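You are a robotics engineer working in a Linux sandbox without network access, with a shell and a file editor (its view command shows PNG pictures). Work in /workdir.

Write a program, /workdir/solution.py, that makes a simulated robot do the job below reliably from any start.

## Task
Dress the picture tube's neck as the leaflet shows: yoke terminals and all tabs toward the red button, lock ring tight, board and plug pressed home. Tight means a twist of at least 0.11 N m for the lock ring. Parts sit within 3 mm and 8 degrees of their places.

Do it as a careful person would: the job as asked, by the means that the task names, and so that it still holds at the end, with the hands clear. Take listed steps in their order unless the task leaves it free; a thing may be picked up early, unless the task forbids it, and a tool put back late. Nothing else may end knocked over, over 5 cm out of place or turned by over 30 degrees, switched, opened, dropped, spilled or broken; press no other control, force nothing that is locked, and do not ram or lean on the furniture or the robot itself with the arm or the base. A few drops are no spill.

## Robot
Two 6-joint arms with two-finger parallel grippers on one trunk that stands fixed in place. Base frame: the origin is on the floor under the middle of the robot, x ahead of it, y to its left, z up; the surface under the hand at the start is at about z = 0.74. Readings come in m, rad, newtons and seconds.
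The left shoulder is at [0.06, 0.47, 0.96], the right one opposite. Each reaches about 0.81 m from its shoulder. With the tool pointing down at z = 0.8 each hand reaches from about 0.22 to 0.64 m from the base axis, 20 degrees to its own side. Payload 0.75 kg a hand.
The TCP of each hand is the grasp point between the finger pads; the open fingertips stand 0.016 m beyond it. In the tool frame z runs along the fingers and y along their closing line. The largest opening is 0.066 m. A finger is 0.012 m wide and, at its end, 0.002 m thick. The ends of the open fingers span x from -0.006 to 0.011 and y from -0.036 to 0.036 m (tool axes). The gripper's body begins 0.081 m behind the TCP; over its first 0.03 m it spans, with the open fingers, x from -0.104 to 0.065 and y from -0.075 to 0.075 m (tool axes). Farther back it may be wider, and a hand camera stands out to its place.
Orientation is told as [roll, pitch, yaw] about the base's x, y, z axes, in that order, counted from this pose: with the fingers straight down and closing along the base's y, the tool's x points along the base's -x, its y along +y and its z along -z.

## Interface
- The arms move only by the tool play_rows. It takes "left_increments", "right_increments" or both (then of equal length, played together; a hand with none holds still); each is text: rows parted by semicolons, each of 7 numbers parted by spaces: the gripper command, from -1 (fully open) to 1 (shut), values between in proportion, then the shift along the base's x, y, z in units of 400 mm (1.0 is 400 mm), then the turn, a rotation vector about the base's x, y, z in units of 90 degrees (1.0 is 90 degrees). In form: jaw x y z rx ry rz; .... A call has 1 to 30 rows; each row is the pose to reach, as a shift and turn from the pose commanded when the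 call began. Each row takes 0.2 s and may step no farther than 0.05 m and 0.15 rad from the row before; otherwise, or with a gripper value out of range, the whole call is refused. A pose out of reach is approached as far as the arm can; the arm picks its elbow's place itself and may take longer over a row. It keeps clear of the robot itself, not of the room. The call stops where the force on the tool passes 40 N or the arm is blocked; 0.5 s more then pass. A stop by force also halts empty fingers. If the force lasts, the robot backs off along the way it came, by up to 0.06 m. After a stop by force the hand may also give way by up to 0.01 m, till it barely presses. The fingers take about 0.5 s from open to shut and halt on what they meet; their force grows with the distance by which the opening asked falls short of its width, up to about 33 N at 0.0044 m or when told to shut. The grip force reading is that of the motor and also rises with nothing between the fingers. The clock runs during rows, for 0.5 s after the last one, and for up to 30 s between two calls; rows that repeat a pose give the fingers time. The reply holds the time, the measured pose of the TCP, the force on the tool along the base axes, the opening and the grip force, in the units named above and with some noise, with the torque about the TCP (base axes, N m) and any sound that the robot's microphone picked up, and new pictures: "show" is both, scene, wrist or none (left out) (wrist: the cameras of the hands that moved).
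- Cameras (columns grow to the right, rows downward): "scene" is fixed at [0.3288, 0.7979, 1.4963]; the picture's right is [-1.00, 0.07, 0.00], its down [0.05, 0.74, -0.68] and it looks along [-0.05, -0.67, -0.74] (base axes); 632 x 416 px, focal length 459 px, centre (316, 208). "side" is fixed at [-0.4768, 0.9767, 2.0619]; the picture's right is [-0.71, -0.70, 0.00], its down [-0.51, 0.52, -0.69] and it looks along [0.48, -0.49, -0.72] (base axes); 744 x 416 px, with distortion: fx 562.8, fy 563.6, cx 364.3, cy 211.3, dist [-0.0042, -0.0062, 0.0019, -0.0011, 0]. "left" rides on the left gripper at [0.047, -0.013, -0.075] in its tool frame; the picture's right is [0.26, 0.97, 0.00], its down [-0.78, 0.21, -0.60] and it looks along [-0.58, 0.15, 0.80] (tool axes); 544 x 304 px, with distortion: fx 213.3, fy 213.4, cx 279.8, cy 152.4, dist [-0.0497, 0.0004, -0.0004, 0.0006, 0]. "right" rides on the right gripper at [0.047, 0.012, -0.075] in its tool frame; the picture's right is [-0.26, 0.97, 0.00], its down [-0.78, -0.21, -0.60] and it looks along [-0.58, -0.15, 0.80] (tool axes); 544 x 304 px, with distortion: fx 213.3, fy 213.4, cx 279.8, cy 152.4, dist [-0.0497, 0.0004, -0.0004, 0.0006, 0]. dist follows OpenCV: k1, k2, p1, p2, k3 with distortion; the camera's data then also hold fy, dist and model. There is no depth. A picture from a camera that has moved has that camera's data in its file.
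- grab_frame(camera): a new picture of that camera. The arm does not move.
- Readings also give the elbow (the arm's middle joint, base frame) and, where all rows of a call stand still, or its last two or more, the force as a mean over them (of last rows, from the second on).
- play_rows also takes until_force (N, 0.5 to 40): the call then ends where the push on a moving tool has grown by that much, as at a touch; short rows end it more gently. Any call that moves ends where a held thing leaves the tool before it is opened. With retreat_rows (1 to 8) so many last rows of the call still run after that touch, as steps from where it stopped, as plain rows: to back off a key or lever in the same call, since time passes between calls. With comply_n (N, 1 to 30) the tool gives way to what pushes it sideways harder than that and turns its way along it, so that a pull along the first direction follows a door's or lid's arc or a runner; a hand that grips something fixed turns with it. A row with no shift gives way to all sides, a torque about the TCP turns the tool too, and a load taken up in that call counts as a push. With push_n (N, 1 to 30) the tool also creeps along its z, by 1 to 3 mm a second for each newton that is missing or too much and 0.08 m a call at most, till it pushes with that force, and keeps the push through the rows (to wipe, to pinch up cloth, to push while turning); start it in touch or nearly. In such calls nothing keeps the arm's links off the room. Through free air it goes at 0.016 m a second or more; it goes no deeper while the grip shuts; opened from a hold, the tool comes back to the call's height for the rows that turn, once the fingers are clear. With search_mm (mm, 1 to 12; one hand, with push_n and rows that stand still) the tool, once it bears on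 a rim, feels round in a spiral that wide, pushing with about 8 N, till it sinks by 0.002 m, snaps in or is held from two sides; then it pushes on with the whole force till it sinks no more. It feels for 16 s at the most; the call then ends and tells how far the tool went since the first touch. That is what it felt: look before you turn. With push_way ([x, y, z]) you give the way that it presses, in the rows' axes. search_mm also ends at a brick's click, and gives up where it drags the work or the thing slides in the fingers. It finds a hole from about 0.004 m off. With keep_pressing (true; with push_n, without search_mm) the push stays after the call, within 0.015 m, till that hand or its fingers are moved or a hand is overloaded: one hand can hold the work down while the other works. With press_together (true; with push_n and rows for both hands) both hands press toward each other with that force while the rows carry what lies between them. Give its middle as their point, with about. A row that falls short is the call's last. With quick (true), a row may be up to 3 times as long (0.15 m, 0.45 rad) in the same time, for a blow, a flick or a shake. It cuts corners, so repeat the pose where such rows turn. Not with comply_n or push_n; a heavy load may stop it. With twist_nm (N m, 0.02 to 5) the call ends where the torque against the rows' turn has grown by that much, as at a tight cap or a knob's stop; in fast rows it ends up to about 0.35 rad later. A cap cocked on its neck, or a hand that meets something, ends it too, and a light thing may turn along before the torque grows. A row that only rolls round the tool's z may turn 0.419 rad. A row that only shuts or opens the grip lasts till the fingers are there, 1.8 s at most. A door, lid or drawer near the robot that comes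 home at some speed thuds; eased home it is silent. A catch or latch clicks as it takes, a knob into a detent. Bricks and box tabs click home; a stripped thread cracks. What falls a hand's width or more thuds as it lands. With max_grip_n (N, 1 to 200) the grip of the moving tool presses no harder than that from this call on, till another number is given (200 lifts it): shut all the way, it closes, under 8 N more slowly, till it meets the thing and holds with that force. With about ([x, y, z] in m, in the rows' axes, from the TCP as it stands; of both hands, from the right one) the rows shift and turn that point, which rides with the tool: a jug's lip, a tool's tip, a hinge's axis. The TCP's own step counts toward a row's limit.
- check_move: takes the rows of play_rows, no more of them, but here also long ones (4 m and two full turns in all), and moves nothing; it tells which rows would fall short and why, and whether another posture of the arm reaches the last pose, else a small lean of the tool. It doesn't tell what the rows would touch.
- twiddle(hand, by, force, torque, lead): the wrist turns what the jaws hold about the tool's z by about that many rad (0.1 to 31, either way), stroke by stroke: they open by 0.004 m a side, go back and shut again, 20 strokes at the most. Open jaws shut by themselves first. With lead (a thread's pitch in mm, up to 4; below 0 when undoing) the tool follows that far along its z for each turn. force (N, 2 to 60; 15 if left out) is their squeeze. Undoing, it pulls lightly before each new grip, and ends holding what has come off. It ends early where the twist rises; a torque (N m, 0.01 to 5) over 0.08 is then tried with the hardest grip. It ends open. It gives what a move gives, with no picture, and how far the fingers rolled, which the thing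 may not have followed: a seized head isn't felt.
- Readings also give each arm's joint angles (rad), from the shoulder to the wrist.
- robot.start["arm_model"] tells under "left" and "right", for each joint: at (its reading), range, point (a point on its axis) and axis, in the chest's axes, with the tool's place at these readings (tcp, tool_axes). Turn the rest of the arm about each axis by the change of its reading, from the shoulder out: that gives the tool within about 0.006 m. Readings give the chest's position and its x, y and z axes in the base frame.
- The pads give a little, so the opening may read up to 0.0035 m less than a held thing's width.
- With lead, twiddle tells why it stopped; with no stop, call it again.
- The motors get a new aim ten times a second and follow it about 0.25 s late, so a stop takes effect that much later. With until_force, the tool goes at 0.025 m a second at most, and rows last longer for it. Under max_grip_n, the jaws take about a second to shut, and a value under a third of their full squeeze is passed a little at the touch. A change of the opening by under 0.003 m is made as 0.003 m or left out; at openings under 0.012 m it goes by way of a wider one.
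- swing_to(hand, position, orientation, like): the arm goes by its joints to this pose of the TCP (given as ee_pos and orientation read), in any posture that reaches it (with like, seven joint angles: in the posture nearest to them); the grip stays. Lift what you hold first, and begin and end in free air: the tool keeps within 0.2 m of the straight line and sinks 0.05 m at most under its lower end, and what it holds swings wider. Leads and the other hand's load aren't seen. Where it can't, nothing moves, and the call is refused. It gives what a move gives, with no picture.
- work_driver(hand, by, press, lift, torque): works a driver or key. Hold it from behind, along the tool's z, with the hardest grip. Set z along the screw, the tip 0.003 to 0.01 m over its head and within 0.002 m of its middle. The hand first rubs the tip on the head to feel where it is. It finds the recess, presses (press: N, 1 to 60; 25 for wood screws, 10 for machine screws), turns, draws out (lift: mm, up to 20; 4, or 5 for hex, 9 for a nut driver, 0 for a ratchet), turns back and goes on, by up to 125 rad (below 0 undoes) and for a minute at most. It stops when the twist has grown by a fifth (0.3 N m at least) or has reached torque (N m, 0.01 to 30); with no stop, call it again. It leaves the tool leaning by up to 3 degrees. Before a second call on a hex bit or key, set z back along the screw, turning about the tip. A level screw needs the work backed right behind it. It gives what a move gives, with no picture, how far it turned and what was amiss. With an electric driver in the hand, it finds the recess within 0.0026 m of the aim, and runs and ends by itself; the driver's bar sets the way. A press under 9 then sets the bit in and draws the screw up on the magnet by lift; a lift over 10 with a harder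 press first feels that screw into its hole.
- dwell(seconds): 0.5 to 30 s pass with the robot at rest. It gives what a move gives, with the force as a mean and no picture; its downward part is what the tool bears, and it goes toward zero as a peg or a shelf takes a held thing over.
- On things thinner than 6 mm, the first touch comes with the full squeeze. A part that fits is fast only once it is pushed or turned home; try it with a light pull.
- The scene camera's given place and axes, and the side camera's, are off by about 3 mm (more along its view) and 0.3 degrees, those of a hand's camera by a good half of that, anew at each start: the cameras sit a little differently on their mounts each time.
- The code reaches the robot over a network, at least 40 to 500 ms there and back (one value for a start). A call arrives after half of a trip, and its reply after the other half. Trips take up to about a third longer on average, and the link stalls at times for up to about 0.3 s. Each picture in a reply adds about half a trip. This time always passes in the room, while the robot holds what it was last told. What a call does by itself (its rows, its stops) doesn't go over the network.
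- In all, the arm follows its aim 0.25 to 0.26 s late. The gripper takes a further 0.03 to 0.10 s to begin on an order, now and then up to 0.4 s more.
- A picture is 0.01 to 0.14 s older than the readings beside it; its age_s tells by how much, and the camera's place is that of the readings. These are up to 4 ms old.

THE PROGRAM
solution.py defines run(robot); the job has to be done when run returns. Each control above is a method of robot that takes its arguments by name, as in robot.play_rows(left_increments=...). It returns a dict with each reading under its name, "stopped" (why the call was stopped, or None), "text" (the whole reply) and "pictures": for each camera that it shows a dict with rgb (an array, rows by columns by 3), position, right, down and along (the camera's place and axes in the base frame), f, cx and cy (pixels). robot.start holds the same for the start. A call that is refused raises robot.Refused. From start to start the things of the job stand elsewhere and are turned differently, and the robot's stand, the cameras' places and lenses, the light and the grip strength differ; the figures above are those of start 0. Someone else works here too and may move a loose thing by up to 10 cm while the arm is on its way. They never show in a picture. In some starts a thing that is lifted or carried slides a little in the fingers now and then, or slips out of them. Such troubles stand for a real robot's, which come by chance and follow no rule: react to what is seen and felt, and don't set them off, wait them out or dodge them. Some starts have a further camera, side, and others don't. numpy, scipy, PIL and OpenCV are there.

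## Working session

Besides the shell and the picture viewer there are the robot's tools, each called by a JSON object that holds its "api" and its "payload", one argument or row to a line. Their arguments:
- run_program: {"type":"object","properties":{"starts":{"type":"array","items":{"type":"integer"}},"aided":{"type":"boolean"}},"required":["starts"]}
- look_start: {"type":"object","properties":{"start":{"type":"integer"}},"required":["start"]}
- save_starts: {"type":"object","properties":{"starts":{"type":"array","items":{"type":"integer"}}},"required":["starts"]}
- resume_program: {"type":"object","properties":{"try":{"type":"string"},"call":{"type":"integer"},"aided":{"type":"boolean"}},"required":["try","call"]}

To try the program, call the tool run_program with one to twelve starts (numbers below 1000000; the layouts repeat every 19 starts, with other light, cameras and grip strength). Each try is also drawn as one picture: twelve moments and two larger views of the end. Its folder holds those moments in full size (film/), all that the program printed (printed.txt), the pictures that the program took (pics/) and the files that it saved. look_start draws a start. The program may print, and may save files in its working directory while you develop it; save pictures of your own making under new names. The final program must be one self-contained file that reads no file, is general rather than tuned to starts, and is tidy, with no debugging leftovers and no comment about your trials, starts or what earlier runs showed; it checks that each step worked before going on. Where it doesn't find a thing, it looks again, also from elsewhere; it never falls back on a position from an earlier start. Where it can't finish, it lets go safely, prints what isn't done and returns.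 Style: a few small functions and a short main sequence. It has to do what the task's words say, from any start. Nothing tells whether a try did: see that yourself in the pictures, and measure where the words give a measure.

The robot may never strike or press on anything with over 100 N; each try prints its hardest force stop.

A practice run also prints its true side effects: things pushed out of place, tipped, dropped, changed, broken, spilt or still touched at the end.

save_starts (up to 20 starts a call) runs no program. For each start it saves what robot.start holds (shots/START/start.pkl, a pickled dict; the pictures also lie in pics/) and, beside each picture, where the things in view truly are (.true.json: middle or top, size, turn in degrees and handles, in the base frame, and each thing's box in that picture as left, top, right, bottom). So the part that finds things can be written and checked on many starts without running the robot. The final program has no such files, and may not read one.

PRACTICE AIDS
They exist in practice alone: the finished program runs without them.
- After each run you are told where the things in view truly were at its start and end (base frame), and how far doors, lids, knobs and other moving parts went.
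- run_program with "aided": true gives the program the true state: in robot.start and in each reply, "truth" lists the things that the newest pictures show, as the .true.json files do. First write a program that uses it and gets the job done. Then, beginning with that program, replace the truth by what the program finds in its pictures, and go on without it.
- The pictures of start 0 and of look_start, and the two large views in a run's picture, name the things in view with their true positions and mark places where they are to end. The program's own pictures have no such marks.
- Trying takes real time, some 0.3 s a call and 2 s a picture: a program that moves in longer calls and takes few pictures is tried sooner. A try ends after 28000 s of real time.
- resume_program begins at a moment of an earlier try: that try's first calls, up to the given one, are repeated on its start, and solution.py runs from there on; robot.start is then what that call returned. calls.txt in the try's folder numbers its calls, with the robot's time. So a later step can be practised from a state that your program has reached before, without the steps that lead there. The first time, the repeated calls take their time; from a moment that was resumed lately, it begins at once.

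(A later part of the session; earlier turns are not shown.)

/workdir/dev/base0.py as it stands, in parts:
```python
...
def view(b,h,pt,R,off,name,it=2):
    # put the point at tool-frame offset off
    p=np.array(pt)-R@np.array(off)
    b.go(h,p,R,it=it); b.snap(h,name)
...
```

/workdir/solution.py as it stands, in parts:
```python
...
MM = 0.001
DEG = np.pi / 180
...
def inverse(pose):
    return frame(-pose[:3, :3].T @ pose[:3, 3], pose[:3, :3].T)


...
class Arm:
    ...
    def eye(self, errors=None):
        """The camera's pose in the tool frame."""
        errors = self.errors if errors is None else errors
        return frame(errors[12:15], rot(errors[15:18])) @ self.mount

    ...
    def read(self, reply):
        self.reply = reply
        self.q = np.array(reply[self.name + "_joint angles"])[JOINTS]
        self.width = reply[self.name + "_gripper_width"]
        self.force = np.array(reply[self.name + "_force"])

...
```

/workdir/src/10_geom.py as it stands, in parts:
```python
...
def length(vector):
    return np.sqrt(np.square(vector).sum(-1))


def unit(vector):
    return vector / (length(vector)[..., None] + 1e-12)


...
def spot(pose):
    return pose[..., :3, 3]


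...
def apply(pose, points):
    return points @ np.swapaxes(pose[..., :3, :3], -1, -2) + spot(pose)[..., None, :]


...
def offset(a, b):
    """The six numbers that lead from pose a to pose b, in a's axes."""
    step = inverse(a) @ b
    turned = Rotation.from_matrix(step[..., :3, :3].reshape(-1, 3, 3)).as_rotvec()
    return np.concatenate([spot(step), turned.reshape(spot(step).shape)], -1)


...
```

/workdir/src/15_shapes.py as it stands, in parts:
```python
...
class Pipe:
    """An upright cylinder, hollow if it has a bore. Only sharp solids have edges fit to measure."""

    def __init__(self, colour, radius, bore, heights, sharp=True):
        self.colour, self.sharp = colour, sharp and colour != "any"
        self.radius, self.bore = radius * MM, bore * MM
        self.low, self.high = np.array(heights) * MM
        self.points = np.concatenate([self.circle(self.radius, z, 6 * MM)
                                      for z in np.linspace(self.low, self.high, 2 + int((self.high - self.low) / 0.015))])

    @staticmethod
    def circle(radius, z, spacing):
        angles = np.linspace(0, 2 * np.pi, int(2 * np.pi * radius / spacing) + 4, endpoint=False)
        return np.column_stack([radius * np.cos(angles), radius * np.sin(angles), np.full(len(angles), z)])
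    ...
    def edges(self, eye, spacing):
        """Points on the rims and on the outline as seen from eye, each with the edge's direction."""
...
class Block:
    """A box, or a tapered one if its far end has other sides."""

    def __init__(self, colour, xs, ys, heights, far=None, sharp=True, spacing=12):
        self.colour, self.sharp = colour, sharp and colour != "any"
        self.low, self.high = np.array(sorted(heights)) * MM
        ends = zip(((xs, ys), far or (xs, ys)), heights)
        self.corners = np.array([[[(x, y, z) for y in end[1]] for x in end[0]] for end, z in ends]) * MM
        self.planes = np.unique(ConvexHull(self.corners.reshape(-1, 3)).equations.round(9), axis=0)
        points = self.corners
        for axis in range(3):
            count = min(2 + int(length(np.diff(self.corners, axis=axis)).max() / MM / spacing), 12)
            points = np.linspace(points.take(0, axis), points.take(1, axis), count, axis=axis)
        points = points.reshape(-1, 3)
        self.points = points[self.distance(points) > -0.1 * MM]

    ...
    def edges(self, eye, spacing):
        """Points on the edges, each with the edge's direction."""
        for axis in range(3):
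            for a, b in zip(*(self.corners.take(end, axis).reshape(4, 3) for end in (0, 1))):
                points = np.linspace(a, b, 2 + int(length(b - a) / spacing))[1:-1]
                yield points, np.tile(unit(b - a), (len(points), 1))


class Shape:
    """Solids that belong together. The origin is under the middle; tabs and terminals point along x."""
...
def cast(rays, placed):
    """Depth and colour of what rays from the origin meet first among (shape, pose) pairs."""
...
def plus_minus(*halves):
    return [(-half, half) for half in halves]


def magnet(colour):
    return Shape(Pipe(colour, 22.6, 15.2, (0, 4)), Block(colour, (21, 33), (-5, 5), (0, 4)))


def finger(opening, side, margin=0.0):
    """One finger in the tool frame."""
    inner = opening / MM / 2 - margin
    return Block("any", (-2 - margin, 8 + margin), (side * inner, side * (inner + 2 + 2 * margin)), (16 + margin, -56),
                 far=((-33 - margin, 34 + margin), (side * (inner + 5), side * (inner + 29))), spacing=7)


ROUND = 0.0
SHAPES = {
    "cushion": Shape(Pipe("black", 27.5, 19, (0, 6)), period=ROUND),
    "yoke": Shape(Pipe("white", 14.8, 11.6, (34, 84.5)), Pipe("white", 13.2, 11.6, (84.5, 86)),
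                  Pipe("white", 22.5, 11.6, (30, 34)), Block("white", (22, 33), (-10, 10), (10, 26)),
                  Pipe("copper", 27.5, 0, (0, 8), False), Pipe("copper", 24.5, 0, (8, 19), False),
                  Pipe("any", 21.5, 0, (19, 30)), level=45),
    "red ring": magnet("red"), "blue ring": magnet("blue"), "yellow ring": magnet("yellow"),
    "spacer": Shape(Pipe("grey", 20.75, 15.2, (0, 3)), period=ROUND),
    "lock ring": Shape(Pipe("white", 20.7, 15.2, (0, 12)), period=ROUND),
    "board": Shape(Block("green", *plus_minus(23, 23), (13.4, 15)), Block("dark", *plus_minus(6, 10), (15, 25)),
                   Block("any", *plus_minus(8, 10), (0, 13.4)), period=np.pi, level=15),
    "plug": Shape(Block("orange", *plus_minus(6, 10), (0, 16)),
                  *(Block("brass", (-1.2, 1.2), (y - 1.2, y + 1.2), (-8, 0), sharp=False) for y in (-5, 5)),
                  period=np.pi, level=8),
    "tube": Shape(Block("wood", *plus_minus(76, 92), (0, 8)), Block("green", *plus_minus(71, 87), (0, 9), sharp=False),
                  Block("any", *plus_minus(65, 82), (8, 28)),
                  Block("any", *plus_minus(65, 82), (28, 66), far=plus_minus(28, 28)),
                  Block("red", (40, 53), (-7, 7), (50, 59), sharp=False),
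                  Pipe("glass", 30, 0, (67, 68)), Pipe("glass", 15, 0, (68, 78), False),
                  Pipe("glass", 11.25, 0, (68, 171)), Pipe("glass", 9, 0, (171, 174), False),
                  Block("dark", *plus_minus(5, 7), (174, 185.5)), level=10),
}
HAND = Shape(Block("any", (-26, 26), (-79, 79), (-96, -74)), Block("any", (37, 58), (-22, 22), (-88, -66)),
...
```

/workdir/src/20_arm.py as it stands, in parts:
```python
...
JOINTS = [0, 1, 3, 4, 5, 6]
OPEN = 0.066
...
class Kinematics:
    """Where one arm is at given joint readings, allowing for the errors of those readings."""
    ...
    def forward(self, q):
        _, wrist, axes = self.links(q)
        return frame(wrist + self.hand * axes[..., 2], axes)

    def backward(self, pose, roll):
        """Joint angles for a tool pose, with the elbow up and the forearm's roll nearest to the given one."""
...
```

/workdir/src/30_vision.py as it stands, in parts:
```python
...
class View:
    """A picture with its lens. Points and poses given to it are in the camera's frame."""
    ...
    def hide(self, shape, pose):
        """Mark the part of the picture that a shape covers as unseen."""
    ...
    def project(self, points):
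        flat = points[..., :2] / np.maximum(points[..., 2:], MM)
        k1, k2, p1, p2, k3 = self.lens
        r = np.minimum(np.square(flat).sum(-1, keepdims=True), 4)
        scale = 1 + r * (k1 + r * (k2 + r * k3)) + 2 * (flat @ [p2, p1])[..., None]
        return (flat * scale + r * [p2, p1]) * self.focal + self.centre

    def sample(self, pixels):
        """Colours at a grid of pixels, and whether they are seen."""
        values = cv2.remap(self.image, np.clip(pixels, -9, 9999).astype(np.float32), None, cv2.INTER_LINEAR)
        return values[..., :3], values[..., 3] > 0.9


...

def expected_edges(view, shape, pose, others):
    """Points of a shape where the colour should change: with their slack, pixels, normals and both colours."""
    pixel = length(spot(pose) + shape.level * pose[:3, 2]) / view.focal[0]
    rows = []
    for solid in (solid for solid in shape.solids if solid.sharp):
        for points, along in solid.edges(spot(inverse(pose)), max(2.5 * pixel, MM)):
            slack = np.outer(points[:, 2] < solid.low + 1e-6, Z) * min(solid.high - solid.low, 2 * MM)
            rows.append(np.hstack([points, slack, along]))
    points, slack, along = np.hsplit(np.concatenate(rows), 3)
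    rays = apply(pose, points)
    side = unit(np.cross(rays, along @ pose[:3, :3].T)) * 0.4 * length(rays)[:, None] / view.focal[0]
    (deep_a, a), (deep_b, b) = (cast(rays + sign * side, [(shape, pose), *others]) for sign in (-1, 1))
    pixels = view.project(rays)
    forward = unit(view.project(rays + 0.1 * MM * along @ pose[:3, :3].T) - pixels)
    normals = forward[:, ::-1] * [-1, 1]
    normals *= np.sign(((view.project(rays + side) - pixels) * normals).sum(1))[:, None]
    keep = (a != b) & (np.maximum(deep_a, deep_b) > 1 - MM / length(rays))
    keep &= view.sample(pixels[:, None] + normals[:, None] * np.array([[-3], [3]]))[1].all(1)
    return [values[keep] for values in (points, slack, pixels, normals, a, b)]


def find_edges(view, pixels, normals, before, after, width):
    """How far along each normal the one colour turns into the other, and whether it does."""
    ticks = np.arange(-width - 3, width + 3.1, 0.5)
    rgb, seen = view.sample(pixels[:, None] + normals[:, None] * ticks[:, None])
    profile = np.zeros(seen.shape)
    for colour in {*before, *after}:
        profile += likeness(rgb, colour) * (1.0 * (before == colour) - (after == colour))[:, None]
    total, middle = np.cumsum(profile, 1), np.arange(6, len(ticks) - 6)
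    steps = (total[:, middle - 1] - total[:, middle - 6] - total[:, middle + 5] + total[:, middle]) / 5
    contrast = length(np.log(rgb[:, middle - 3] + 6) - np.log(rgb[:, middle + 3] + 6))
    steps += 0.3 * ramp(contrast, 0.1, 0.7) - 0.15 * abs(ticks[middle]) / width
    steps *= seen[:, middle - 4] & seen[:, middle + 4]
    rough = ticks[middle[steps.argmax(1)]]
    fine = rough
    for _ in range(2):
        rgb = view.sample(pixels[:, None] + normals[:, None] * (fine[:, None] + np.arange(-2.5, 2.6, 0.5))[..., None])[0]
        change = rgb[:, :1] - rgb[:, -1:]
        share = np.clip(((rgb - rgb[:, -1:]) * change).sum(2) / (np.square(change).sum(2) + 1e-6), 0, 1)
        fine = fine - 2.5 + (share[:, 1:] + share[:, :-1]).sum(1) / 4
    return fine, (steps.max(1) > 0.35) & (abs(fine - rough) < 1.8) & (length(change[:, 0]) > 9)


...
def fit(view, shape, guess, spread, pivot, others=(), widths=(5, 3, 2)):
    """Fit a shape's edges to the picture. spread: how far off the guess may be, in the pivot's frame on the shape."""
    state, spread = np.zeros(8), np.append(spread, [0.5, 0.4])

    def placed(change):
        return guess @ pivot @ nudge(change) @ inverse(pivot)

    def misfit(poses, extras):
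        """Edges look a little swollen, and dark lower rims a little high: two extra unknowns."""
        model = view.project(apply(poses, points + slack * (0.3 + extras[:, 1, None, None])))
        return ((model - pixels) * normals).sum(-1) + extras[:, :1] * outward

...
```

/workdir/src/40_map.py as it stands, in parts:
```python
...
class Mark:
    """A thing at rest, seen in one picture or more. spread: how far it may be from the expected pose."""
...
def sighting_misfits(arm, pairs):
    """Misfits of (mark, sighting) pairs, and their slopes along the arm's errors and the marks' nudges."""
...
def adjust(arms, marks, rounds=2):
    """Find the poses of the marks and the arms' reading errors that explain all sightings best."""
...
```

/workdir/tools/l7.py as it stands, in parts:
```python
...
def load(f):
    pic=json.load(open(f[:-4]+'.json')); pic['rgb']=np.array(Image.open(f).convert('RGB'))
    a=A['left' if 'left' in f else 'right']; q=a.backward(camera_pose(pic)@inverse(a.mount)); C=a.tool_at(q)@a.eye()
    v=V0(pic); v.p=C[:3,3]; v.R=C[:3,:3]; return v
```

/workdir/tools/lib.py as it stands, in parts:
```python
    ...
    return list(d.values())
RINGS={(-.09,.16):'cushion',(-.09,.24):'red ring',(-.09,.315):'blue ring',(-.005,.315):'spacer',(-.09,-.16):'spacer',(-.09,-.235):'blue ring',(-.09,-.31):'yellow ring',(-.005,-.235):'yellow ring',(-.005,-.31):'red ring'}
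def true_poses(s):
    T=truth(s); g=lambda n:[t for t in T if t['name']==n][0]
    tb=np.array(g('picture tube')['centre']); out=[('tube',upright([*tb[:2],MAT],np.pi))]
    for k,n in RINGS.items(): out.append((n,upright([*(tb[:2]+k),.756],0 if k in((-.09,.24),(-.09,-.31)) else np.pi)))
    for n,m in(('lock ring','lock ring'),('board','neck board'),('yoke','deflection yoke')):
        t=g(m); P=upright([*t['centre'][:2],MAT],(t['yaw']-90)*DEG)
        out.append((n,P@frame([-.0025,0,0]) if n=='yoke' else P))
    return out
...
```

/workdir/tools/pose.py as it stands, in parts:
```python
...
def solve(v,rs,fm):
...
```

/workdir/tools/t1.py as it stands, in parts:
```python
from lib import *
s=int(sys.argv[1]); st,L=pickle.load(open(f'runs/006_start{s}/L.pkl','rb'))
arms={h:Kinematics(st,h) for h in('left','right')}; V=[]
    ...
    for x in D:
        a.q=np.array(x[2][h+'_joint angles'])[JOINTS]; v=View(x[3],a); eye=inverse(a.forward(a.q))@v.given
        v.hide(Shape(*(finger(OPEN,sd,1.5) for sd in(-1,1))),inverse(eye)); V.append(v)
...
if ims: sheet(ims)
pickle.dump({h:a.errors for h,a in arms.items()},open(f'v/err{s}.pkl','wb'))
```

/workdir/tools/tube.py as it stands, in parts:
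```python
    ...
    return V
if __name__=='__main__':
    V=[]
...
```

View /workdir/v/a.png

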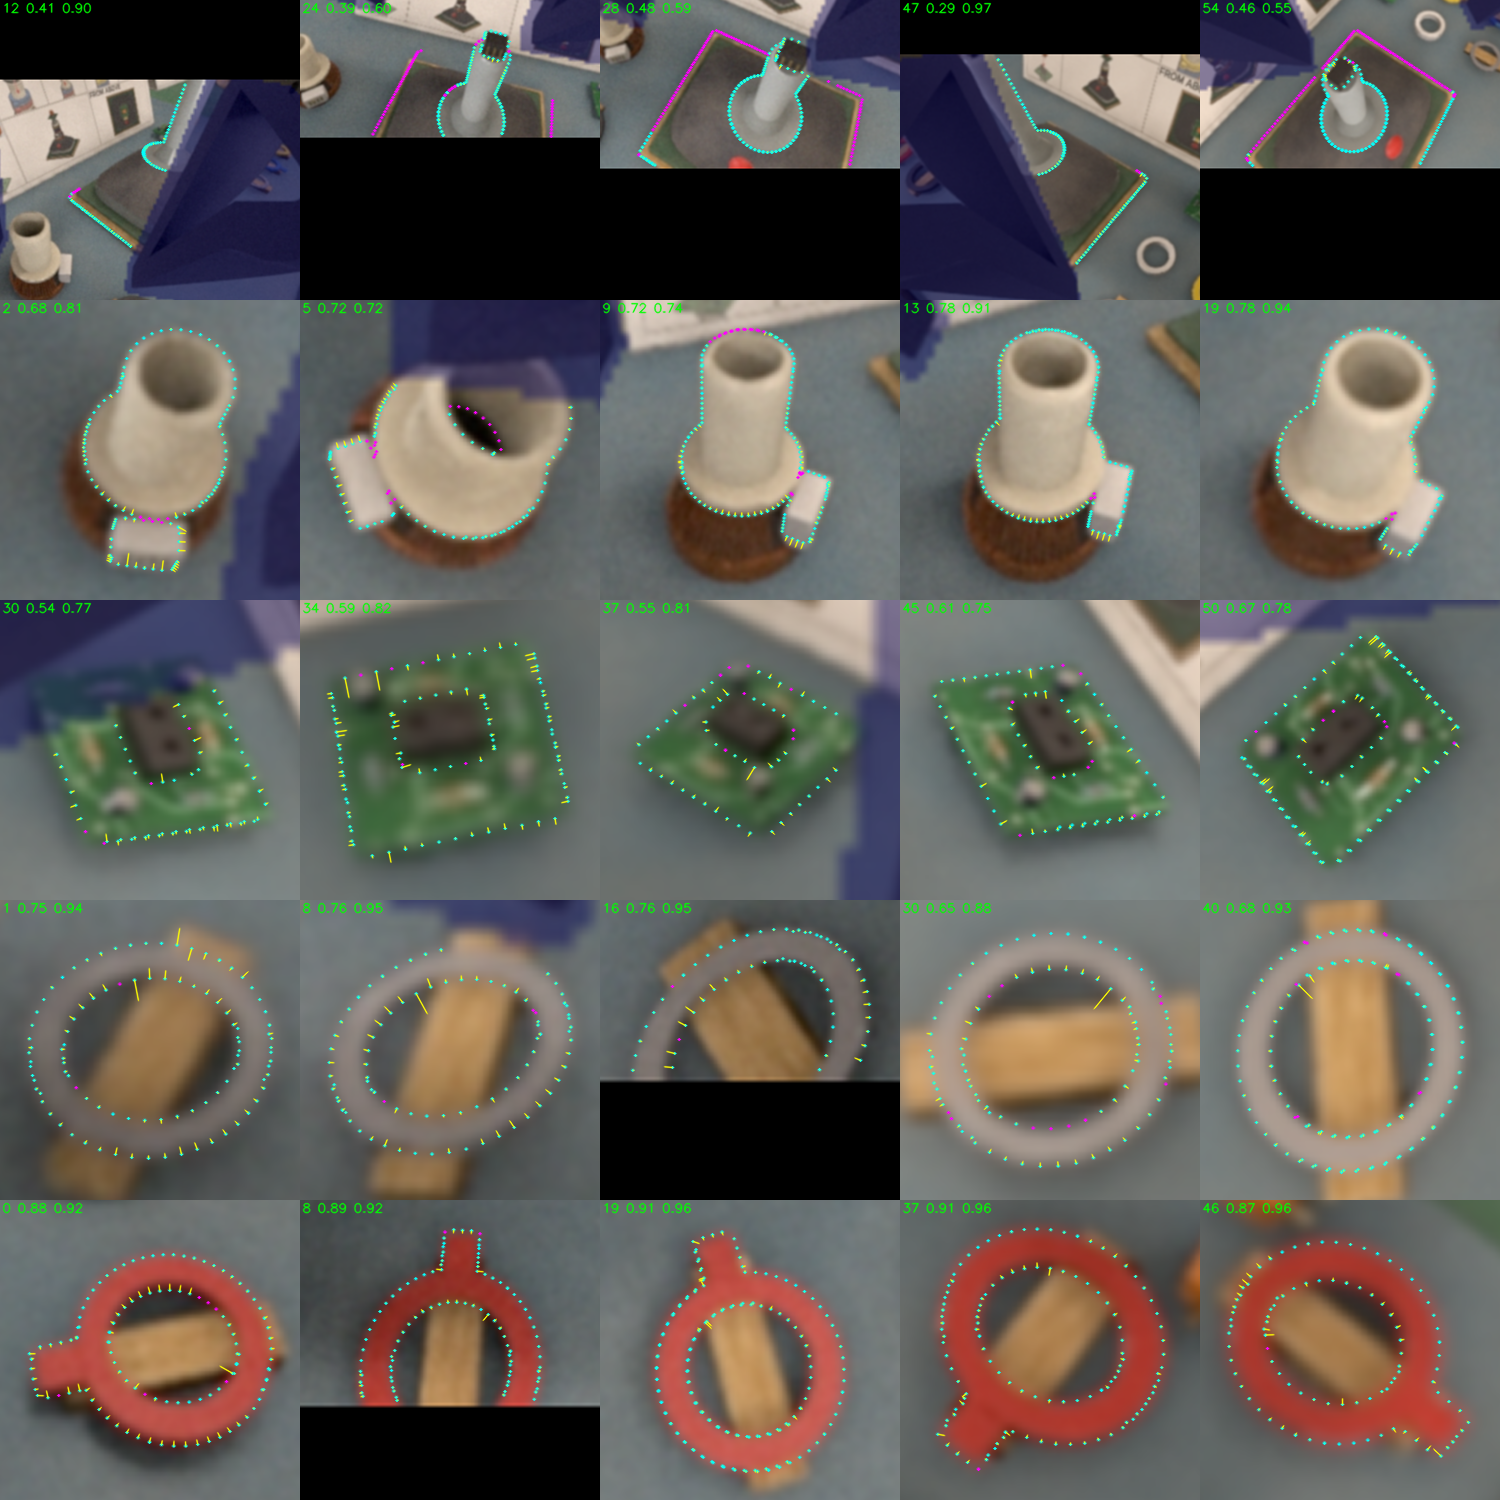

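```bash
cd /workdir; cat > tools/t2.py <<'EOF'
from lib import *
from scipy.spatial import cKDTree
def views(s):
    st,L=pickle.load(open(f'runs/006_start{s}/L.pkl','rb'))
    arms={h:Kinematics(st,h) for h in('left','right')}; V=[]; err=pickle.load(open(f'v/err{s}.pkl','rb'))
    for h,a in arms.items():
        a.errors=err[h]
        for x in [x for x in L if x[0]==h and x[3]]:
            a.q=np.array(x[2][h+'_joint angles'])[JOINTS]; v=View(x[3],a); eye=inverse(a.forward(a.q))@v.given
            v.hide(Shape(*(finger(OPEN,sd,1.5) for sd in(-1,1))),inverse(eye)); V.append(v)
        if s==8:
            for f in sorted(glob.glob(f'runs/007_start8/pics/*_{h}.png'))[1:]:
                pic=json.load(open(f[:-4]+'.json')); pic['rgb']=np.array(Image.open(f).convert('RGB'))
                a.q=a.backward(View(pic).given@inverse(eye),0); v=View(pic,a); v.hide(Shape(*(finger(OPEN,sd,1.5) for sd in(-1,1))),inverse(eye)); V.append(v)
    return list(arms.values()),V
def bundle(s,arms,V,tight=True):
    TP=true_poses(s); marks=[Mark(P,P,FLAT.copy()) for n,P in TP]; marks[0].spread[5]=.001
    for m in marks[:10 if tight else 1]: m.spread[:2]=.2*MM
    for it in range(2):
        for m in marks: m.sightings=[]
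        for v in V:
            C=inverse(v.pose)
            for (n,P),m in zip(TP,marks):
                sh=SHAPES[n]; g=C@m.pose
                if length(spot(g))>.33 or g[2,3]<.03: continue
                oth=[(SHAPES[n2],C@m2.pose) for (n2,_),m2 in zip(TP,marks) if m2 is not m and n2 in('tube','yoke')]
                f=fit(v,sh,g,np.array([2*MM,2*MM,2*MM,*[2*DEG]*2,.05]),np.eye(4),oth)
                if f and f.share>.5: f.oth=oth; m.sightings.append(f)
        adjust(arms,marks,3)
    return TP,marks
B={'yoke':(lambda p:Shape(Pipe("white",p[0],11.6,(p[2],p[3])),Pipe("white",p[4],11.6,(p[3],p[10])),Pipe("white",p[1],11.6,(p[5],p[2])),Block("white",(21,p[6]),(-p[7],p[7]),(p[8],p[9])),Pipe("copper",27.5,0,(0,8),False),Pipe("copper",24.5,0,(8,19),False),Pipe("any",21.5,0,(19,p[5])),level=45),[14.8,22.5,34,84.5,13.2,30,33,10,10,26,86]),
 'board':(lambda p:Shape(Block("green",*plus_minus(p[0],p[0]),(p[1]-1.6,p[1])),Block("dark",*plus_minus(p[2],p[3]),(p[1],p[4])),Block("any",*plus_minus(8,10),(0,13)),level=15),[23,15,6,10,25]),
 'tube':(lambda p:Shape(Block("wood",*plus_minus(p[0],p[1]),(0,p[2])),*SHAPES['tube'].solids[1:5],Pipe("glass",p[3],0,(p[4]-1,p[4])),Pipe("glass",15,0,(68,78),False),Pipe("glass",p[5],0,(68,171)),Pipe("glass",9,0,(171,174),False),Block("dark",*plus_minus(p[6],p[7]),(p[8],p[9])),level=10),[76,92,8,30,68,11.25,5,7,174,185.5]),
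 'red ring':(lambda p:Shape(Pipe('red',p[0],p[1],(0,p[2])),Block('red',(21,p[3]),(-p[4],p[4]),(0,p[2]))),[22.6,15.2,4,33,5]),
 'yellow ring':(lambda p:Shape(Pipe('yellow',p[0],p[1],(0,p[2])),Block('yellow',(21,p[3]),(-p[4],p[4]),(0,p[2]))),[22.6,15.2,4,33,5]),
 'blue ring':(lambda p:Shape(Pipe('blue',p[0],p[1],(0,p[2])),Block('blue',(21,p[3]),(-p[4],p[4]),(0,p[2]))),[22.6,15.2,4,33,5]),
 'spacer':(lambda p:Shape(Pipe('grey',p[0],p[1],(0,p[2]))),[20.75,15.2,3]),'lock ring':(lambda p:Shape(Pipe('white',p[0],p[1],(0,p[2]))),[20.7,15.2,12]),'cushion':(lambda p:Shape(Pipe('black',p[0],p[1],(0,p[2]))),[27.5,19,6])}
if __name__=='__main__':
  D=[]
  for s in(8,1):
    arms,V=views(s); TP,marks=bundle(s,arms,V)
    for a in arms: print(a.errors*1e3)
    for (n,P),m in zip(TP,marks):
        chi=np.concatenate([np.square(sighting_misfits(a,pr)[0]).sum(1) for a in arms for pr in[[(m,x) for x in m.sightings if x.view.arm is a]] if pr])
        print(f'{n:12s}',len(m.sightings),offset(P,m.pose)*[1e3,1e3,1e3,57,57,57],np.percentile(chi,[50,90,100]))
        D+=[(n,x.view,inverse(x.view.pose)@m.pose,x.oth) for x in m.sightings]
    pickle.dump({a.name:a.errors for a in arms},open(f'v/true{s}.pkl','wb'))
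  for n,(build,p) in B.items():
    p=np.array(p,float); p0=p.copy()
    for it in range(3):
        sh=build(p); shs=[build(p+np.eye(len(p))[i]*1e-3) for i in range(len(p))]; J=[];r=[]
        for _,v,P,oth in [d for d in D if d[0]==n]:
            pts,slack,px,nn,a,b=expected_edges(v,sh,P,oth)
            if len(pts)<10: continue
            t,ok=find_edges(v,px,nn,a,b,3)
            sp=max(2.5*length(spot(P)+sh.level*P[:3,2])/v.focal[0],MM)
            allp=lambda S:np.concatenate([q for so in S.solids if so.sharp for q,_ in so.edges(spot(inverse(P)),sp)])
            A=allp(sh); idx=cKDTree(A).query(pts)[1]; As=[allp(S) for S in shs]
            if any(len(x)!=len(A) for x in As): continue
            j=np.array([((v.project(apply(P,x[idx]))-px)*nn).sum(1)/1e-3 for x in As]).T
            k=((v.project(apply(P,pts+slack))-px)*nn).sum(1); out=1.0*np.isin(a,sh.colours)-np.isin(b,sh.colours)
            J.append(np.c_[j,out,k][ok]); r.append(t[ok])
        J=np.vstack(J);r=np.concatenate(r); x=np.zeros(J.shape[1])
        for _ in range(8):
            w=1/np.hypot(1,(r-J@x)/.4); x=np.linalg.solve((J*w[:,None]**2).T@J+np.eye(len(x))*.5,(J*w[:,None]**2).T@r)
        p+=x[:-2]
    print(n,p0,'\n   ->',p,'swell,slack',x[-2:],'med',np.median(abs(r-J@x)).round(2))
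EOF
python tools/t1.py 1 | head -16; python tools/t2.py
```

```text
time 4.745445489883423
[  9.19   3.94   6.05 -28.44 -65.92   0.62   0.27  -1.59  -4.09 -12.48  -2.18  -1.07   0.84  -0.     1.14   0.56   0.16   0.02]
[  8.77 -10.7    4.45 -17.47  -5.38 -18.66  11.03   2.93   0.34   1.73   0.5   -3.3    1.48   1.74   1.44  -2.83   3.29   1.89]
tube         16 12 [-0.   -0.    0.02 -0.1  -0.01 -0.  ] score [0.22 0.31 0.36] share [0.   0.77 0.84] chi2 [ 3.61 22.9  26.81]
cushion      14 14 [ 1.02  0.35 -0.04 -0.09 -0.04 52.08] score [0.49 0.62 0.74] share [0.66 0.8  0.91] chi2 [ 9.85 12.48 34.96]
red ring     30 12 [-1.44 -0.56  0.02  0.04  0.15 -0.27] score [0.84 0.9  0.92] share [0.92 0.96 0.98] chi2 [1.51 2.25 2.84]
blue ring    25 10 [ 1.55  1.   -0.01  0.06 -0.05  0.23] score [0.76 0.82 0.88] share [0.88 0.99 1.  ] chi2 [1.17 3.81 4.54]
spacer       30 18 [ 2.23  1.04 -0.21  0.1  -0.13 18.19] score [0.3  0.63 0.76] share [0.56 0.88 0.97] chi2 [1.28 2.76 3.17]
spacer       30 10 [ 0.24  0.71 -0.05  0.02 -0.07 14.27] score [0.3  0.63 0.76] share [0.56 0.88 0.97] chi2 [ 1.87 15.85 91.9 ]
blue ring    25 15 [ 0.02  0.47  0.17  0.02 -0.02 -0.17] score [0.76 0.82 0.88] share [0.88 0.99 1.  ] chi2 [1.91 2.95 4.98]
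yellow ring  35 13 [ 0.12 -0.05  0.1   0.01  0.11  1.1 ] score [0.83 0.86 0.88] share [0.83 0.89 0.94] chi2 [2.02 3.67 5.82]
yellow ring  35 22 [ 0.65  0.27  0.06 -0.06  0.1  -0.03] score [0.83 0.86 0.88] share [0.83 0.89 0.94] chi2 [1.75 2.73 4.43]
red ring     30 18 [ 0.49 -0.15 -0.04 -0.12 -0.09 -0.22] score [0.84 0.9  0.92] share [0.92 0.96 0.98] chi2 [1.65 2.4  3.69]
lock ring    15 15 [ 0.48  0.45  0.07 -0.12  0.21 42.51] score [0.59 0.75 0.81] share [0.7  0.8  0.93] chi2 [  2.57  13.07 189.89]
board        22 22 [ 1.22 -0.8  -0.38 -0.16 -0.24 -0.1 ] score [0.58 0.64 0.69] share [0.74 0.76 0.82] chi2 [ 3.81  7.62 13.02]
yoke         16 16 [ 0.32 -0.02  0.29  0.19  0.23  0.3 ] score [0.6  0.69 0.76] share [0.57 0.74 0.8 ] chi2 [ 4.79 15.84 18.57]
[-7.85  8.9   2.59 28.59 -2.08 15.84 -2.77 -3.02 -1.86  0.11  1.35 -0.22  1.07  0.68  1.2   1.35 -0.98 -1.28]
[ -9.33 -11.42   2.71  40.56  64.14  40.27   4.5   -0.43  -4.59  11.8   -1.35  -3.21   0.58   0.39   1.32   2.05   1.41   1.37]
tube         38 [ 0.02 -0.06 -0.09  0.16  0.06 -0.  ] [ 4.65 16.02 46.48]
cushion      21 [-0.24 -0.39 -0.28  0.08 -0.12  3.38] [ 7.44 11.58 19.48]
red ring     18 [ 0.11  0.    0.02  0.11  0.14 -0.15] [2.57 3.86 5.06]
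blue ring    15 [-0.02  0.04  0.05 -0.05 -0.04 -0.19] [ 1.1  4.4 10.5]
spacer       21 [ 0.31  0.17 -0.26 -0.03 -0.07 13.44] [1.49 4.72 7.67]
spacer       16 [-0.1   0.39 -0.14  0.04 -0.06 16.55] [2.65 6.15 6.71]
blue ring    17 [-0.16  0.07  0.05  0.12  0.06 -0.27] [3.13 5.82 7.1 ]
yellow ring  21 [ 0.11  0.18  0.22 -0.1   0.09  0.5 ] [ 3.69  6.15 11.2 ]
yellow ring  26 [ 0.19  0.07 -0.06  0.07  0.29 -0.31] [ 4.17  7.77 13.62]
red ring     23 [ 0.21 -0.11  0.05  0.12  0.16 -0.21] [3.1 5.8 9.3]
lock ring    20 [ 0.07  0.4   0.02 -0.29  0.13 17.59] [ 4.67 11.18 13.25]
board        19 [ 0.52  0.52 -0.16 -0.01  0.15  0.35] [ 4.11  9.26 14.3 ]
yoke         28 [-0.91  0.64  0.58  0.35  0.41 -0.47] [17.55 35.52 83.04]
[ 11.81  12.14   1.54 -29.11 -66.98   2.01  -0.17  -1.42  -2.48 -11.53  -0.46   1.04   0.74  -0.     1.24   1.07   0.42   0.26]
[  7.86  -5.93   5.   -17.4   -5.73 -17.44   8.99   0.47  -0.03   1.6    0.8   -2.08   1.59   1.75   1.39  -2.75   3.01   1.72]
tube         30 [-0.11 -0.18 -0.    0.08 -0.08 -0.01] [ 4.58 18.25 47.64]
cushion      17 [-0.13 -0.31 -0.02 -0.07 -0.01 63.94] [ 5.13 12.47 34.78]
red ring     16 [ 0.06  0.18  0.04  0.07  0.17 -0.44] [1.77 3.45 4.69]
blue ring    15 [-0.08  0.06  0.04  0.   -0.06 -0.09] [1.12 3.54 4.61]
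spacer       17 [ 0.31  0.21 -0.34  0.05 -0.1  -1.57] [1.21 2.53 3.37]
spacer       13 [-0.12  0.32  0.08 -0.01 -0.04 18.82] [2.07 4.38 4.93]
blue ring    17 [-0.18  0.14  0.2   0.03 -0.03 -0.27] [2.2  3.97 4.37]
yellow ring  18 [ 0.16  0.06  0.16 -0.03  0.16  0.84] [2.38 4.55 5.51]
yellow ring  22 [ 0.28  0.15 -0.02 -0.05  0.1  -0.17] [1.69 2.7  4.35]
red ring     22 [ 0.25 -0.17 -0.18 -0.1  -0.09 -0.42] [1.47 2.52 8.96]
lock ring    20 [ 0.12  0.43  0.07 -0.17  0.16 27.03] [ 3.18 13.52 14.85]
board        22 [ 1.   -0.59 -0.37 -0.18 -0.26 -0.13] [ 3.77  7.27 11.81]
yoke         21 [-0.39  1.22  0.35  0.23  0.22  0.25] [ 5.21 16.3  19.48]
yoke [14.8 22.5 34.  84.5 13.2 30.  33.  10.  10.  26.  86. ] 
   -> [14.8  22.97 33.76 82.05 13.2  31.49 33.11 10.36  7.62 26.43 84.26] swell,slack [0.27 0.42] med 0.37
board [23. 15.  6. 10. 25.] 
   -> [22.48 14.99  5.9   9.7  24.13] swell,slack [0.35 0.46] med 0.49
tube [ 76.    92.     8.    30.    68.    11.25   5.     7.   174.   185.5 ] 
   -> [ 75.67  91.8    5.59  29.88  66.49  11.27   4.59   6.9  168.21 182.78] swell,slack [0.14 2.24] med 0.4
red ring [22.6 15.2  4.  33.   5. ] 
   -> [22.7  15.45  2.93 32.44  4.89] swell,slack [0.24 0.96] med 0.24
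yellow ring [22.6 15.2  4.  33.   5. ] 
   -> [22.88 15.28  3.1  32.64  5.07] swell,slack [0.04 1.09] med 0.26
blue ring [22.6 15.2  4.  33.   5. ] 
   -> [22.6  15.44  3.66 32.76  4.35] swell,slack [0.11 0.82] med 0.27
spacer [20.75 15.2   3.  ] 
   -> [20.5  15.58  2.22] swell,slack [0.28 0.87] med 0.26
lock ring [20.7 15.2 12. ] 
   -> [20.96 15.22 11.11] swell,slack [-0.12  0.72] med 0.29
cushion [27.5 19.   6. ] 
   -> [27.89 19.52  3.59] swell,slack [ 0.25 -0.01] med 0.45
```

```bash
cd /workdir; python - <<'EOF'
import re
s=open('src/15_shapes.py').read()
s=s.replace('''    """An upright cylinder, hollow if it has a bore. Only sharp solids have edges fit to measure."""

    def __init__(self, colour, radius, bore, heights, sharp=True):
        self.colour, self.sharp = colour, sharp and colour != "any"
''','''    """An upright cylinder, hollow if it has a bore. Edges are measured only where their rounding is given."""

    def __init__(self, colour, radius, bore, heights, rounding=None):
        self.colour, self.rounding = colour, rounding
''')
s=s.replace('''    def __init__(self, colour, xs, ys, heights, far=None, sharp=True, spacing=12):
        self.colour, self.sharp = colour, sharp and colour != "any"
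''','''    def __init__(self, colour, xs, ys, heights, rounding=None, far=None, spacing=12):
        self.colour, self.rounding = colour, rounding
''')
a=s.index('def magnet'); b=s.index('def finger')
s=s[:a]+'''def magnet(colour):
    return Shape(Pipe(colour, 22.6, 15.3, (0, 4), 1.5), Block(colour, (21, 32.7), (-5, 5), (0, 4), 1.5))


'''+s[b:]
a=s.index('SHAPES = {'); b=s.index('HAND =')
s=s[:a]+'''SHAPES = {
    "cushion": Shape(Pipe("black", 27.5, 19, (0, 6), 2), period=ROUND),
    "yoke": Shape(Pipe("white", 14.8, 11.6, (34, 86), 3), Pipe("white", 23, 11.6, (30, 34), 1),
                  Block("white", (21, 33), (-10.4, 10.4), (7, 26.5), 0.5),
                  Pipe("copper", 27.5, 0, (0, 8)), Pipe("copper", 24.5, 0, (8, 19)), Pipe("any", 21.5, 0, (19, 30)),
                  level=45),
    "red ring": magnet("red"), "blue ring": magnet("blue"), "yellow ring": magnet("yellow"),
    "spacer": Shape(Pipe("grey", 20.6, 15.4, (0, 3), 1.2), period=ROUND),
    "lock ring": Shape(Pipe("white", 20.8, 15.2, (0, 12), 1.5), period=ROUND),
    "board": Shape(Block("green", *plus_minus(22.8, 22.8), (13.4, 15), 0.5),
                   Block("dark", *plus_minus(6, 10), (15, 25), 1),
                   Block("any", *plus_minus(8, 10), (0, 13.4)), period=np.pi, level=15),
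    "plug": Shape(Block("orange", *plus_minus(6, 10), (0, 16), 0.8),
                  *(Block("brass", (-1.2, 1.2), (y - 1.2, y + 1.2), (-8, 0)) for y in (-5, 5)), period=np.pi, level=8),
    "tube": Shape(Block("wood", *plus_minus(76, 92), (0, 8), 2), Block("green", *plus_minus(71, 87), (0, 9)),
                  Block("any", *plus_minus(65, 82), (8, 28)),
                  Block("any", *plus_minus(65, 82), (28, 66), far=plus_minus(28, 28)),
                  Block("red", (40, 53), (-7, 7), (50, 59)),
                  Pipe("glass", 30, 0, (67, 68), 0), Pipe("glass", 15, 0, (68, 78)),
                  Pipe("glass", 11.25, 0, (68, 174), 5), Block("dark", *plus_minus(5, 7), (174, 186), 2), level=10),
}
'''+s[b:]
open('src/15_shapes.py','w').write(s)
s=open('src/30_vision.py').read()
a=s.index('def expected_edges'); b=s.index('def find_edges')
s=s[:a]+'''def expected_edges(view, shape, pose, others):
    """Points of a shape where the colour should change: with their slack, pixels, normals and both colours."""
    eye = spot(inverse(pose))
    rows = []
    for solid in (solid for solid in shape.solids if solid.rounding is not None):
        for points, along in solid.edges(eye, max(2.5 * length(eye - shape.level * Z) / view.focal[0], MM)):
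            across = unit(np.cross(points - eye, along))
            square = np.where(along[:, 2] > 0.5, abs(across).sum(1) if isinstance(solid, Block) else 1,
                              abs(across[:, 2]) + length(across[:, :2]))
            rows.append(np.column_stack([points, along, across, solid.rounding * MM * (square - 1),
                                         points[:, 2] < solid.low + 1e-6]))
    points, along, across, cut, lower = np.hsplit(np.concatenate(rows), [3, 6, 9, 10])
    reach = length(points - eye)
    (deep_a, a), (deep_b, b) = (cast(apply(pose, points + sign * across * reach[:, None] / view.focal[0]),
                                     [(shape, pose), *others]) for sign in (-0.4, 0.4))
    points = points + across * cut * np.clip(30 * (np.minimum(deep_a, 2) - np.minimum(deep_b, 2)), -1, 1)[:, None]
    pixels, ahead, aside = (view.project(apply(pose, points + 0.1 * MM * way)) for way in (0, along, across))
    normals = unit(ahead - pixels)[:, ::-1] * [-1, 1]
    normals *= np.sign(((aside - pixels) * normals).sum(1))[:, None]
    keep = (a != b) & (np.maximum(deep_a, deep_b) > 1 - MM / reach)
    keep &= view.sample(pixels[:, None] + normals[:, None] * np.array([[-3], [3]]))[1].all(1)
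    return [values[keep] for values in (points, lower * Z * MM, pixels, normals, a, b)]


'''+s[b:]
s=s.replace("slack * (0.3 + extras[:, 1, None, None])","slack * (0.5 + extras[:, 1, None, None])").replace("np.append(spread, [0.5, 0.4])","np.append(spread, [0.3, 0.6])")
open('src/30_vision.py','w').write(s)

s=open('tools/t2.py').read()
a=s.index("B={"); b=s.index("if __name__")
s=s[:a]+'''mg=lambda c:(lambda p:Shape(Pipe(c,p[0],p[1],(0,4),p[2]),Block(c,(21,p[3]),(-p[4],p[4]),(0,4),p[2])),[22.6,15.3,1.5,32.7,5])
B={'yoke':(lambda p:Shape(Pipe("white",p[0],11.6,(p[2],86),p[3]),Pipe("white",p[1],11.6,(p[5],p[2]),p[4]),Block("white",(21,p[6]),(-p[7],p[7]),(p[8],p[9]),.5),*SHAPES['yoke'].solids[3:],level=45),[14.8,23,34,3,1,30,33,10.4,7,26.5]),
 'board':(lambda p:Shape(Block("green",*plus_minus(p[0],p[0]),(p[1]-1.6,p[1]),p[5]),Block("dark",*plus_minus(p[2],p[3]),(p[1],25),p[4]),Block("any",*plus_minus(8,10),(0,13)),level=15),[23,15,6,10,1,.5]),
 'tube':(lambda p:Shape(Block("wood",*plus_minus(p[0],p[1]),(0,8),p[2]),*SHAPES['tube'].solids[1:5],Pipe("glass",p[3],0,(p[4]-1,p[4]),0),Pipe("glass",15,0,(68,78)),Pipe("glass",p[5],0,(68,p[8]),p[10]),Block("dark",*plus_minus(p[6],p[7]),(p[8],p[11]),p[9]),level=10),[76,92,2,30,68,11.25,5,7,174,2,5,186]),
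 'red ring':mg('red'),'yellow ring':mg('yellow'),'blue ring':mg('blue'),
 'spacer':(lambda p:Shape(Pipe('grey',p[0],p[1],(0,3),p[2])),[20.6,15.4,1.2]),'lock ring':(lambda p:Shape(Pipe('white',p[0],p[1],(0,12),p[2])),[20.8,15.2,1.5]),'cushion':(lambda p:Shape(Pipe('black',p[0],p[1],(0,6),p[2])),[27.5,19,2])}
'''+s[b:]
a=s.index("            sp=max("); b=s.index("            k=((v.proj")
s=s[:a]+'''            As=[expected_edges(v,S,P,oth)[0] for S in shs]
            if any(len(x)!=len(pts) for x in As): continue
            j=np.array([((v.project(apply(P,x))-px)*nn).sum(1)/1e-4 for x in As]).T
            if abs(j).max()>10: continue
'''+s[b:]
s=s.replace("[i]*1e-3","[i]*1e-4").replace("TP,marks=bundle(s,arms,V)","TP,marks=bundle(s,arms,V,len(sys.argv)<2)").replace("    pickle.dump({a.name","    if len(sys.argv)<2: pickle.dump({a.name").replace("for n,(build,p) in B.items():","for n,(build,p) in B.items() if len(sys.argv)<2 else ():")
open('tools/t2.py','w').write(s)
EOF
python tools/t2.py > v/o1.txt & python tools/t2.py free > v/o2.txt; wait; cat v/o1.txt v/o2.txt
```

```text
[-7.2   8.33  2.91 28.79 -2.49 15.9  -4.61 -3.08 -1.41  0.18  1.76 -0.69  0.96  0.19  1.31  0.11 -0.51 -0.94]
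[-9.61 -8.03  0.76 40.39 65.44 40.05  3.37 -1.24 -5.1  11.54 -1.36 -3.35  0.56  0.34  1.13  1.51  1.54  1.5 ]
tube         38 [ 0.05 -0.09 -0.22  0.1   0.07  0.  ] [ 3.58 13.07 39.73]
cushion      20 [ -0.21  -0.24  -0.08   0.13  -0.07 -18.29] [ 8.71 13.23 19.71]
red ring     19 [ 0.12  0.03 -0.03  0.11  0.15 -0.18] [1.92 3.74 4.74]
blue ring    15 [-0.01  0.03  0.   -0.1  -0.05 -0.11] [ 1.26  3.91 10.91]
spacer       21 [ 0.27  0.15 -0.29 -0.05 -0.08 10.75] [1.47 4.35 8.15]
spacer       16 [-0.1   0.34 -0.15  0.03 -0.07 15.64] [2.75 6.52 6.92]
blue ring    17 [-0.13  0.05  0.02  0.13  0.04 -0.34] [3.48 5.15 5.89]
yellow ring  21 [ 0.11  0.16  0.23 -0.09  0.12  0.53] [2.95 6.18 9.25]
yellow ring  26 [ 0.17  0.04 -0.03  0.05  0.36 -0.33] [ 3.57  6.55 17.21]
red ring     23 [ 0.2  -0.09  0.03  0.13  0.17 -0.16] [ 2.73  4.92 10.27]
lock ring    20 [ 0.08  0.3   0.01 -0.33 -0.01 -1.39] [ 4.51  9.77 12.9 ]
board        19 [ 0.8   0.54 -0.1  -0.02  0.25  0.33] [ 4.11  9.57 14.04]
yoke         28 [-0.82  0.57  0.6   0.35  0.37 -0.39] [ 9.59 21.83 65.87]
[ 11.37  10.37   1.3  -29.14 -66.83   1.3   -0.73  -0.97  -2.18 -11.81  -0.54   0.25   0.76  -0.44   1.17  -0.37   0.42   0.31]
[  7.75  -5.32   4.84 -17.47  -6.09 -17.4    8.72   0.67  -0.18   1.53   0.86  -2.19   1.68   1.7    1.35  -2.9    2.8    1.48]
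tube         27 [-0.07 -0.12 -0.06  0.07 -0.07 -0.  ] [ 2.71  9.02 26.3 ]
cushion      17 [-0.12 -0.22  0.07  0.03 -0.05 41.82] [ 5.49 18.28 26.56]
red ring     16 [ 0.06  0.18  0.01  0.06  0.18 -0.46] [1.58 3.   4.31]
blue ring    15 [-0.05  0.04  0.   -0.07 -0.03 -0.04] [1.08 2.58 3.31]
spacer       17 [ 0.25  0.19 -0.34  0.04 -0.07 -7.14] [1.26 2.39 3.32]
spacer       13 [-0.11  0.27  0.07  0.   -0.05 13.83] [1.19 3.14 3.73]
blue ring    17 [-0.14  0.12  0.2   0.07 -0.05 -0.32] [2.   3.49 4.48]
yellow ring  18 [ 0.15  0.05  0.17 -0.02  0.19  0.86] [2.02 3.26 4.75]
yellow ring  22 [ 0.23  0.11 -0.   -0.04  0.18 -0.16] [1.21 2.42 3.91]
red ring     22 [ 0.22 -0.16 -0.19 -0.07 -0.03 -0.29] [1.13 2.56 6.28]
lock ring    20 [ 0.01  0.31  0.04 -0.16  0.18 20.06] [ 4.37 11.97 17.99]
board        22 [ 1.07 -0.68 -0.33 -0.13 -0.18 -0.1 ] [ 3.05  7.18 10.59]
yoke         21 [-0.32  1.21  0.35  0.11  0.24 -0.04] [ 3.85 12.25 15.68]
yoke [14.8 23.  34.   3.   1.  30.  33.  10.4  7.  26.5] 
   -> [15.17 23.07 33.38  6.31 -0.62 31.82 33.29 10.55  7.81 26.67] swell,slack [0.04 0.26] med 0.36
board [23.  15.   6.  10.   1.   0.5] 
   -> [22.09 14.36  6.07  9.83  1.69 -0.61] swell,slack [0.58 1.54] med 0.51
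tube [ 76.    92.     2.    30.    68.    11.25   5.     7.   174.     2.     5.   186.  ] 
   -> [ 75.93  92.14   5.61  29.93  66.9   11.4    4.68   7.24 170.14   1.72   1.47 183.79] swell,slack [0.07 1.22] med 0.37
red ring [22.6 15.3  1.5 32.7  5. ] 
   -> [22.82 15.34  2.05 32.55  4.96] swell,slack [0.2  0.12] med 0.25
yellow ring [22.6 15.3  1.5 32.7  5. ] 
   -> [22.94 15.24  2.16 32.67  5.1 ] swell,slack [0.1  0.33] med 0.26
blue ring [22.6 15.3  1.5 32.7  5. ] 
   -> [22.65 15.4   1.02 32.8   4.38] swell,slack [0.1 0.5] med 0.27
spacer [20.6 15.4  1.2] 
   -> [20.59 15.49  1.7 ] swell,slack [0.29 0.37] med 0.26
lock ring [20.8 15.2  1.5] 
   -> [21.05 15.15  2.02] swell,slack [-0.15 -0.01] med 0.32
cushion [27.5 19.   2. ] 
   -> [27.87 19.39  3.85] swell,slack [0.23 1.98] med 0.45
[-6.89  6.87  3.73 28.84 -2.88 16.12 -4.14 -2.62 -1.45  0.53  1.73 -0.92  1.    0.12  1.35 -0.14 -0.63 -1.01]
[ -8.77 -10.6    2.53  40.44  64.52  40.39   3.87  -0.76  -5.21  11.92  -1.83  -3.69   0.54   0.31   1.2    1.47   1.58   1.51]
tube         38 [ 0.   -0.   -0.28  0.09  0.07 -0.  ] [ 3.09 12.48 37.  ]
cushion      20 [ -0.41  -0.37  -0.07   0.12  -0.05 -23.57] [ 7.82 12.2  19.05]
red ring     19 [ 0.29  0.05 -0.06  0.1   0.14 -0.18] [1.72 3.58 4.86]
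blue ring    15 [-0.16  0.1  -0.01 -0.09 -0.05 -0.14] [ 1.17  4.34 10.26]
spacer       21 [ 0.29  0.3  -0.21 -0.02 -0.08 13.22] [1.68 4.37 7.06]
spacer       16 [-0.11  1.   -0.1   0.03 -0.06 29.35] [2.46 5.86 8.5 ]
blue ring    17 [-0.17  0.53 -0.01  0.13  0.05 -0.32] [3.57 5.07 5.41]
yellow ring  21 [ 0.18 -0.18  0.22 -0.07  0.11  0.55] [2.95 5.56 8.61]
yellow ring  26 [ 0.26  0.46 -0.02  0.04  0.36 -0.3 ] [ 3.55  7.1  17.99]
red ring     23 [ 0.28  0.23  0.05  0.11  0.16 -0.14] [ 2.53  4.51 10.82]
lock ring    20 [ 0.13  0.72  0.01 -0.34  0.01  5.72] [ 4.84 10.03 12.47]
board        19 [ 0.84  0.9  -0.1  -0.03  0.26  0.37] [ 4.16 10.07 13.97]
yoke         28 [-0.9   0.64  0.58  0.36  0.37 -0.39] [ 9.49 22.07 69.84]
[ 14.51   9.3    3.08 -28.97 -67.27   1.48  -0.83  -1.71  -2.51 -10.74   0.7    0.07   0.82  -0.42   1.22  -0.32   0.26   0.19]
[ 10.21  -8.94   6.67 -17.14  -7.19 -16.78   8.77   2.    -1.35   2.59  -0.85  -2.93   1.65   1.56   1.41  -3.32   2.86   1.55]
tube         28 [-0.   -0.   -0.19  0.03 -0.04 -0.  ] [ 2.28 10.71 29.62]
cushion      17 [-0.44 -0.69  0.1   0.03 -0.04 46.33] [ 5.3  18.35 28.11]
red ring     16 [ 0.55  0.6  -0.04  0.05  0.18 -0.63] [1.65 2.67 3.98]
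blue ring    15 [-0.76 -0.25 -0.02 -0.05 -0.02 -0.18] [1.08 2.48 2.96]
spacer       17 [-0.25  0.24 -0.25  0.08 -0.09 -8.96] [1.09 2.55 3.15]
spacer       13 [-0.01  1.54  0.12  0.01 -0.04  9.56] [0.99 2.63 3.95]
blue ring    17 [-0.16  1.31  0.18  0.07 -0.04 -0.23] [1.99 3.33 4.43]
yellow ring  18 [ 0.3  -1.03  0.13  0.01  0.18  0.95] [1.87 3.28 4.66]
yellow ring  22 [ 0.32  1.14  0.04 -0.06  0.19 -0.07] [1.25 2.43 4.01]
red ring     22 [ 0.21  0.75 -0.15 -0.1  -0.03 -0.22] [1.04 2.86 5.67]
lock ring    20 [ 0.12  1.3   0.06 -0.16  0.2  20.77] [ 5.49 12.13 16.32]
board        22 [ 1.69 -0.09 -0.32 -0.14 -0.15 -0.01] [ 2.89  7.97 14.36]
yoke         21 [-0.39  1.53  0.33  0.13  0.23 -0.19] [ 3.75 13.75 16.7 ]
```

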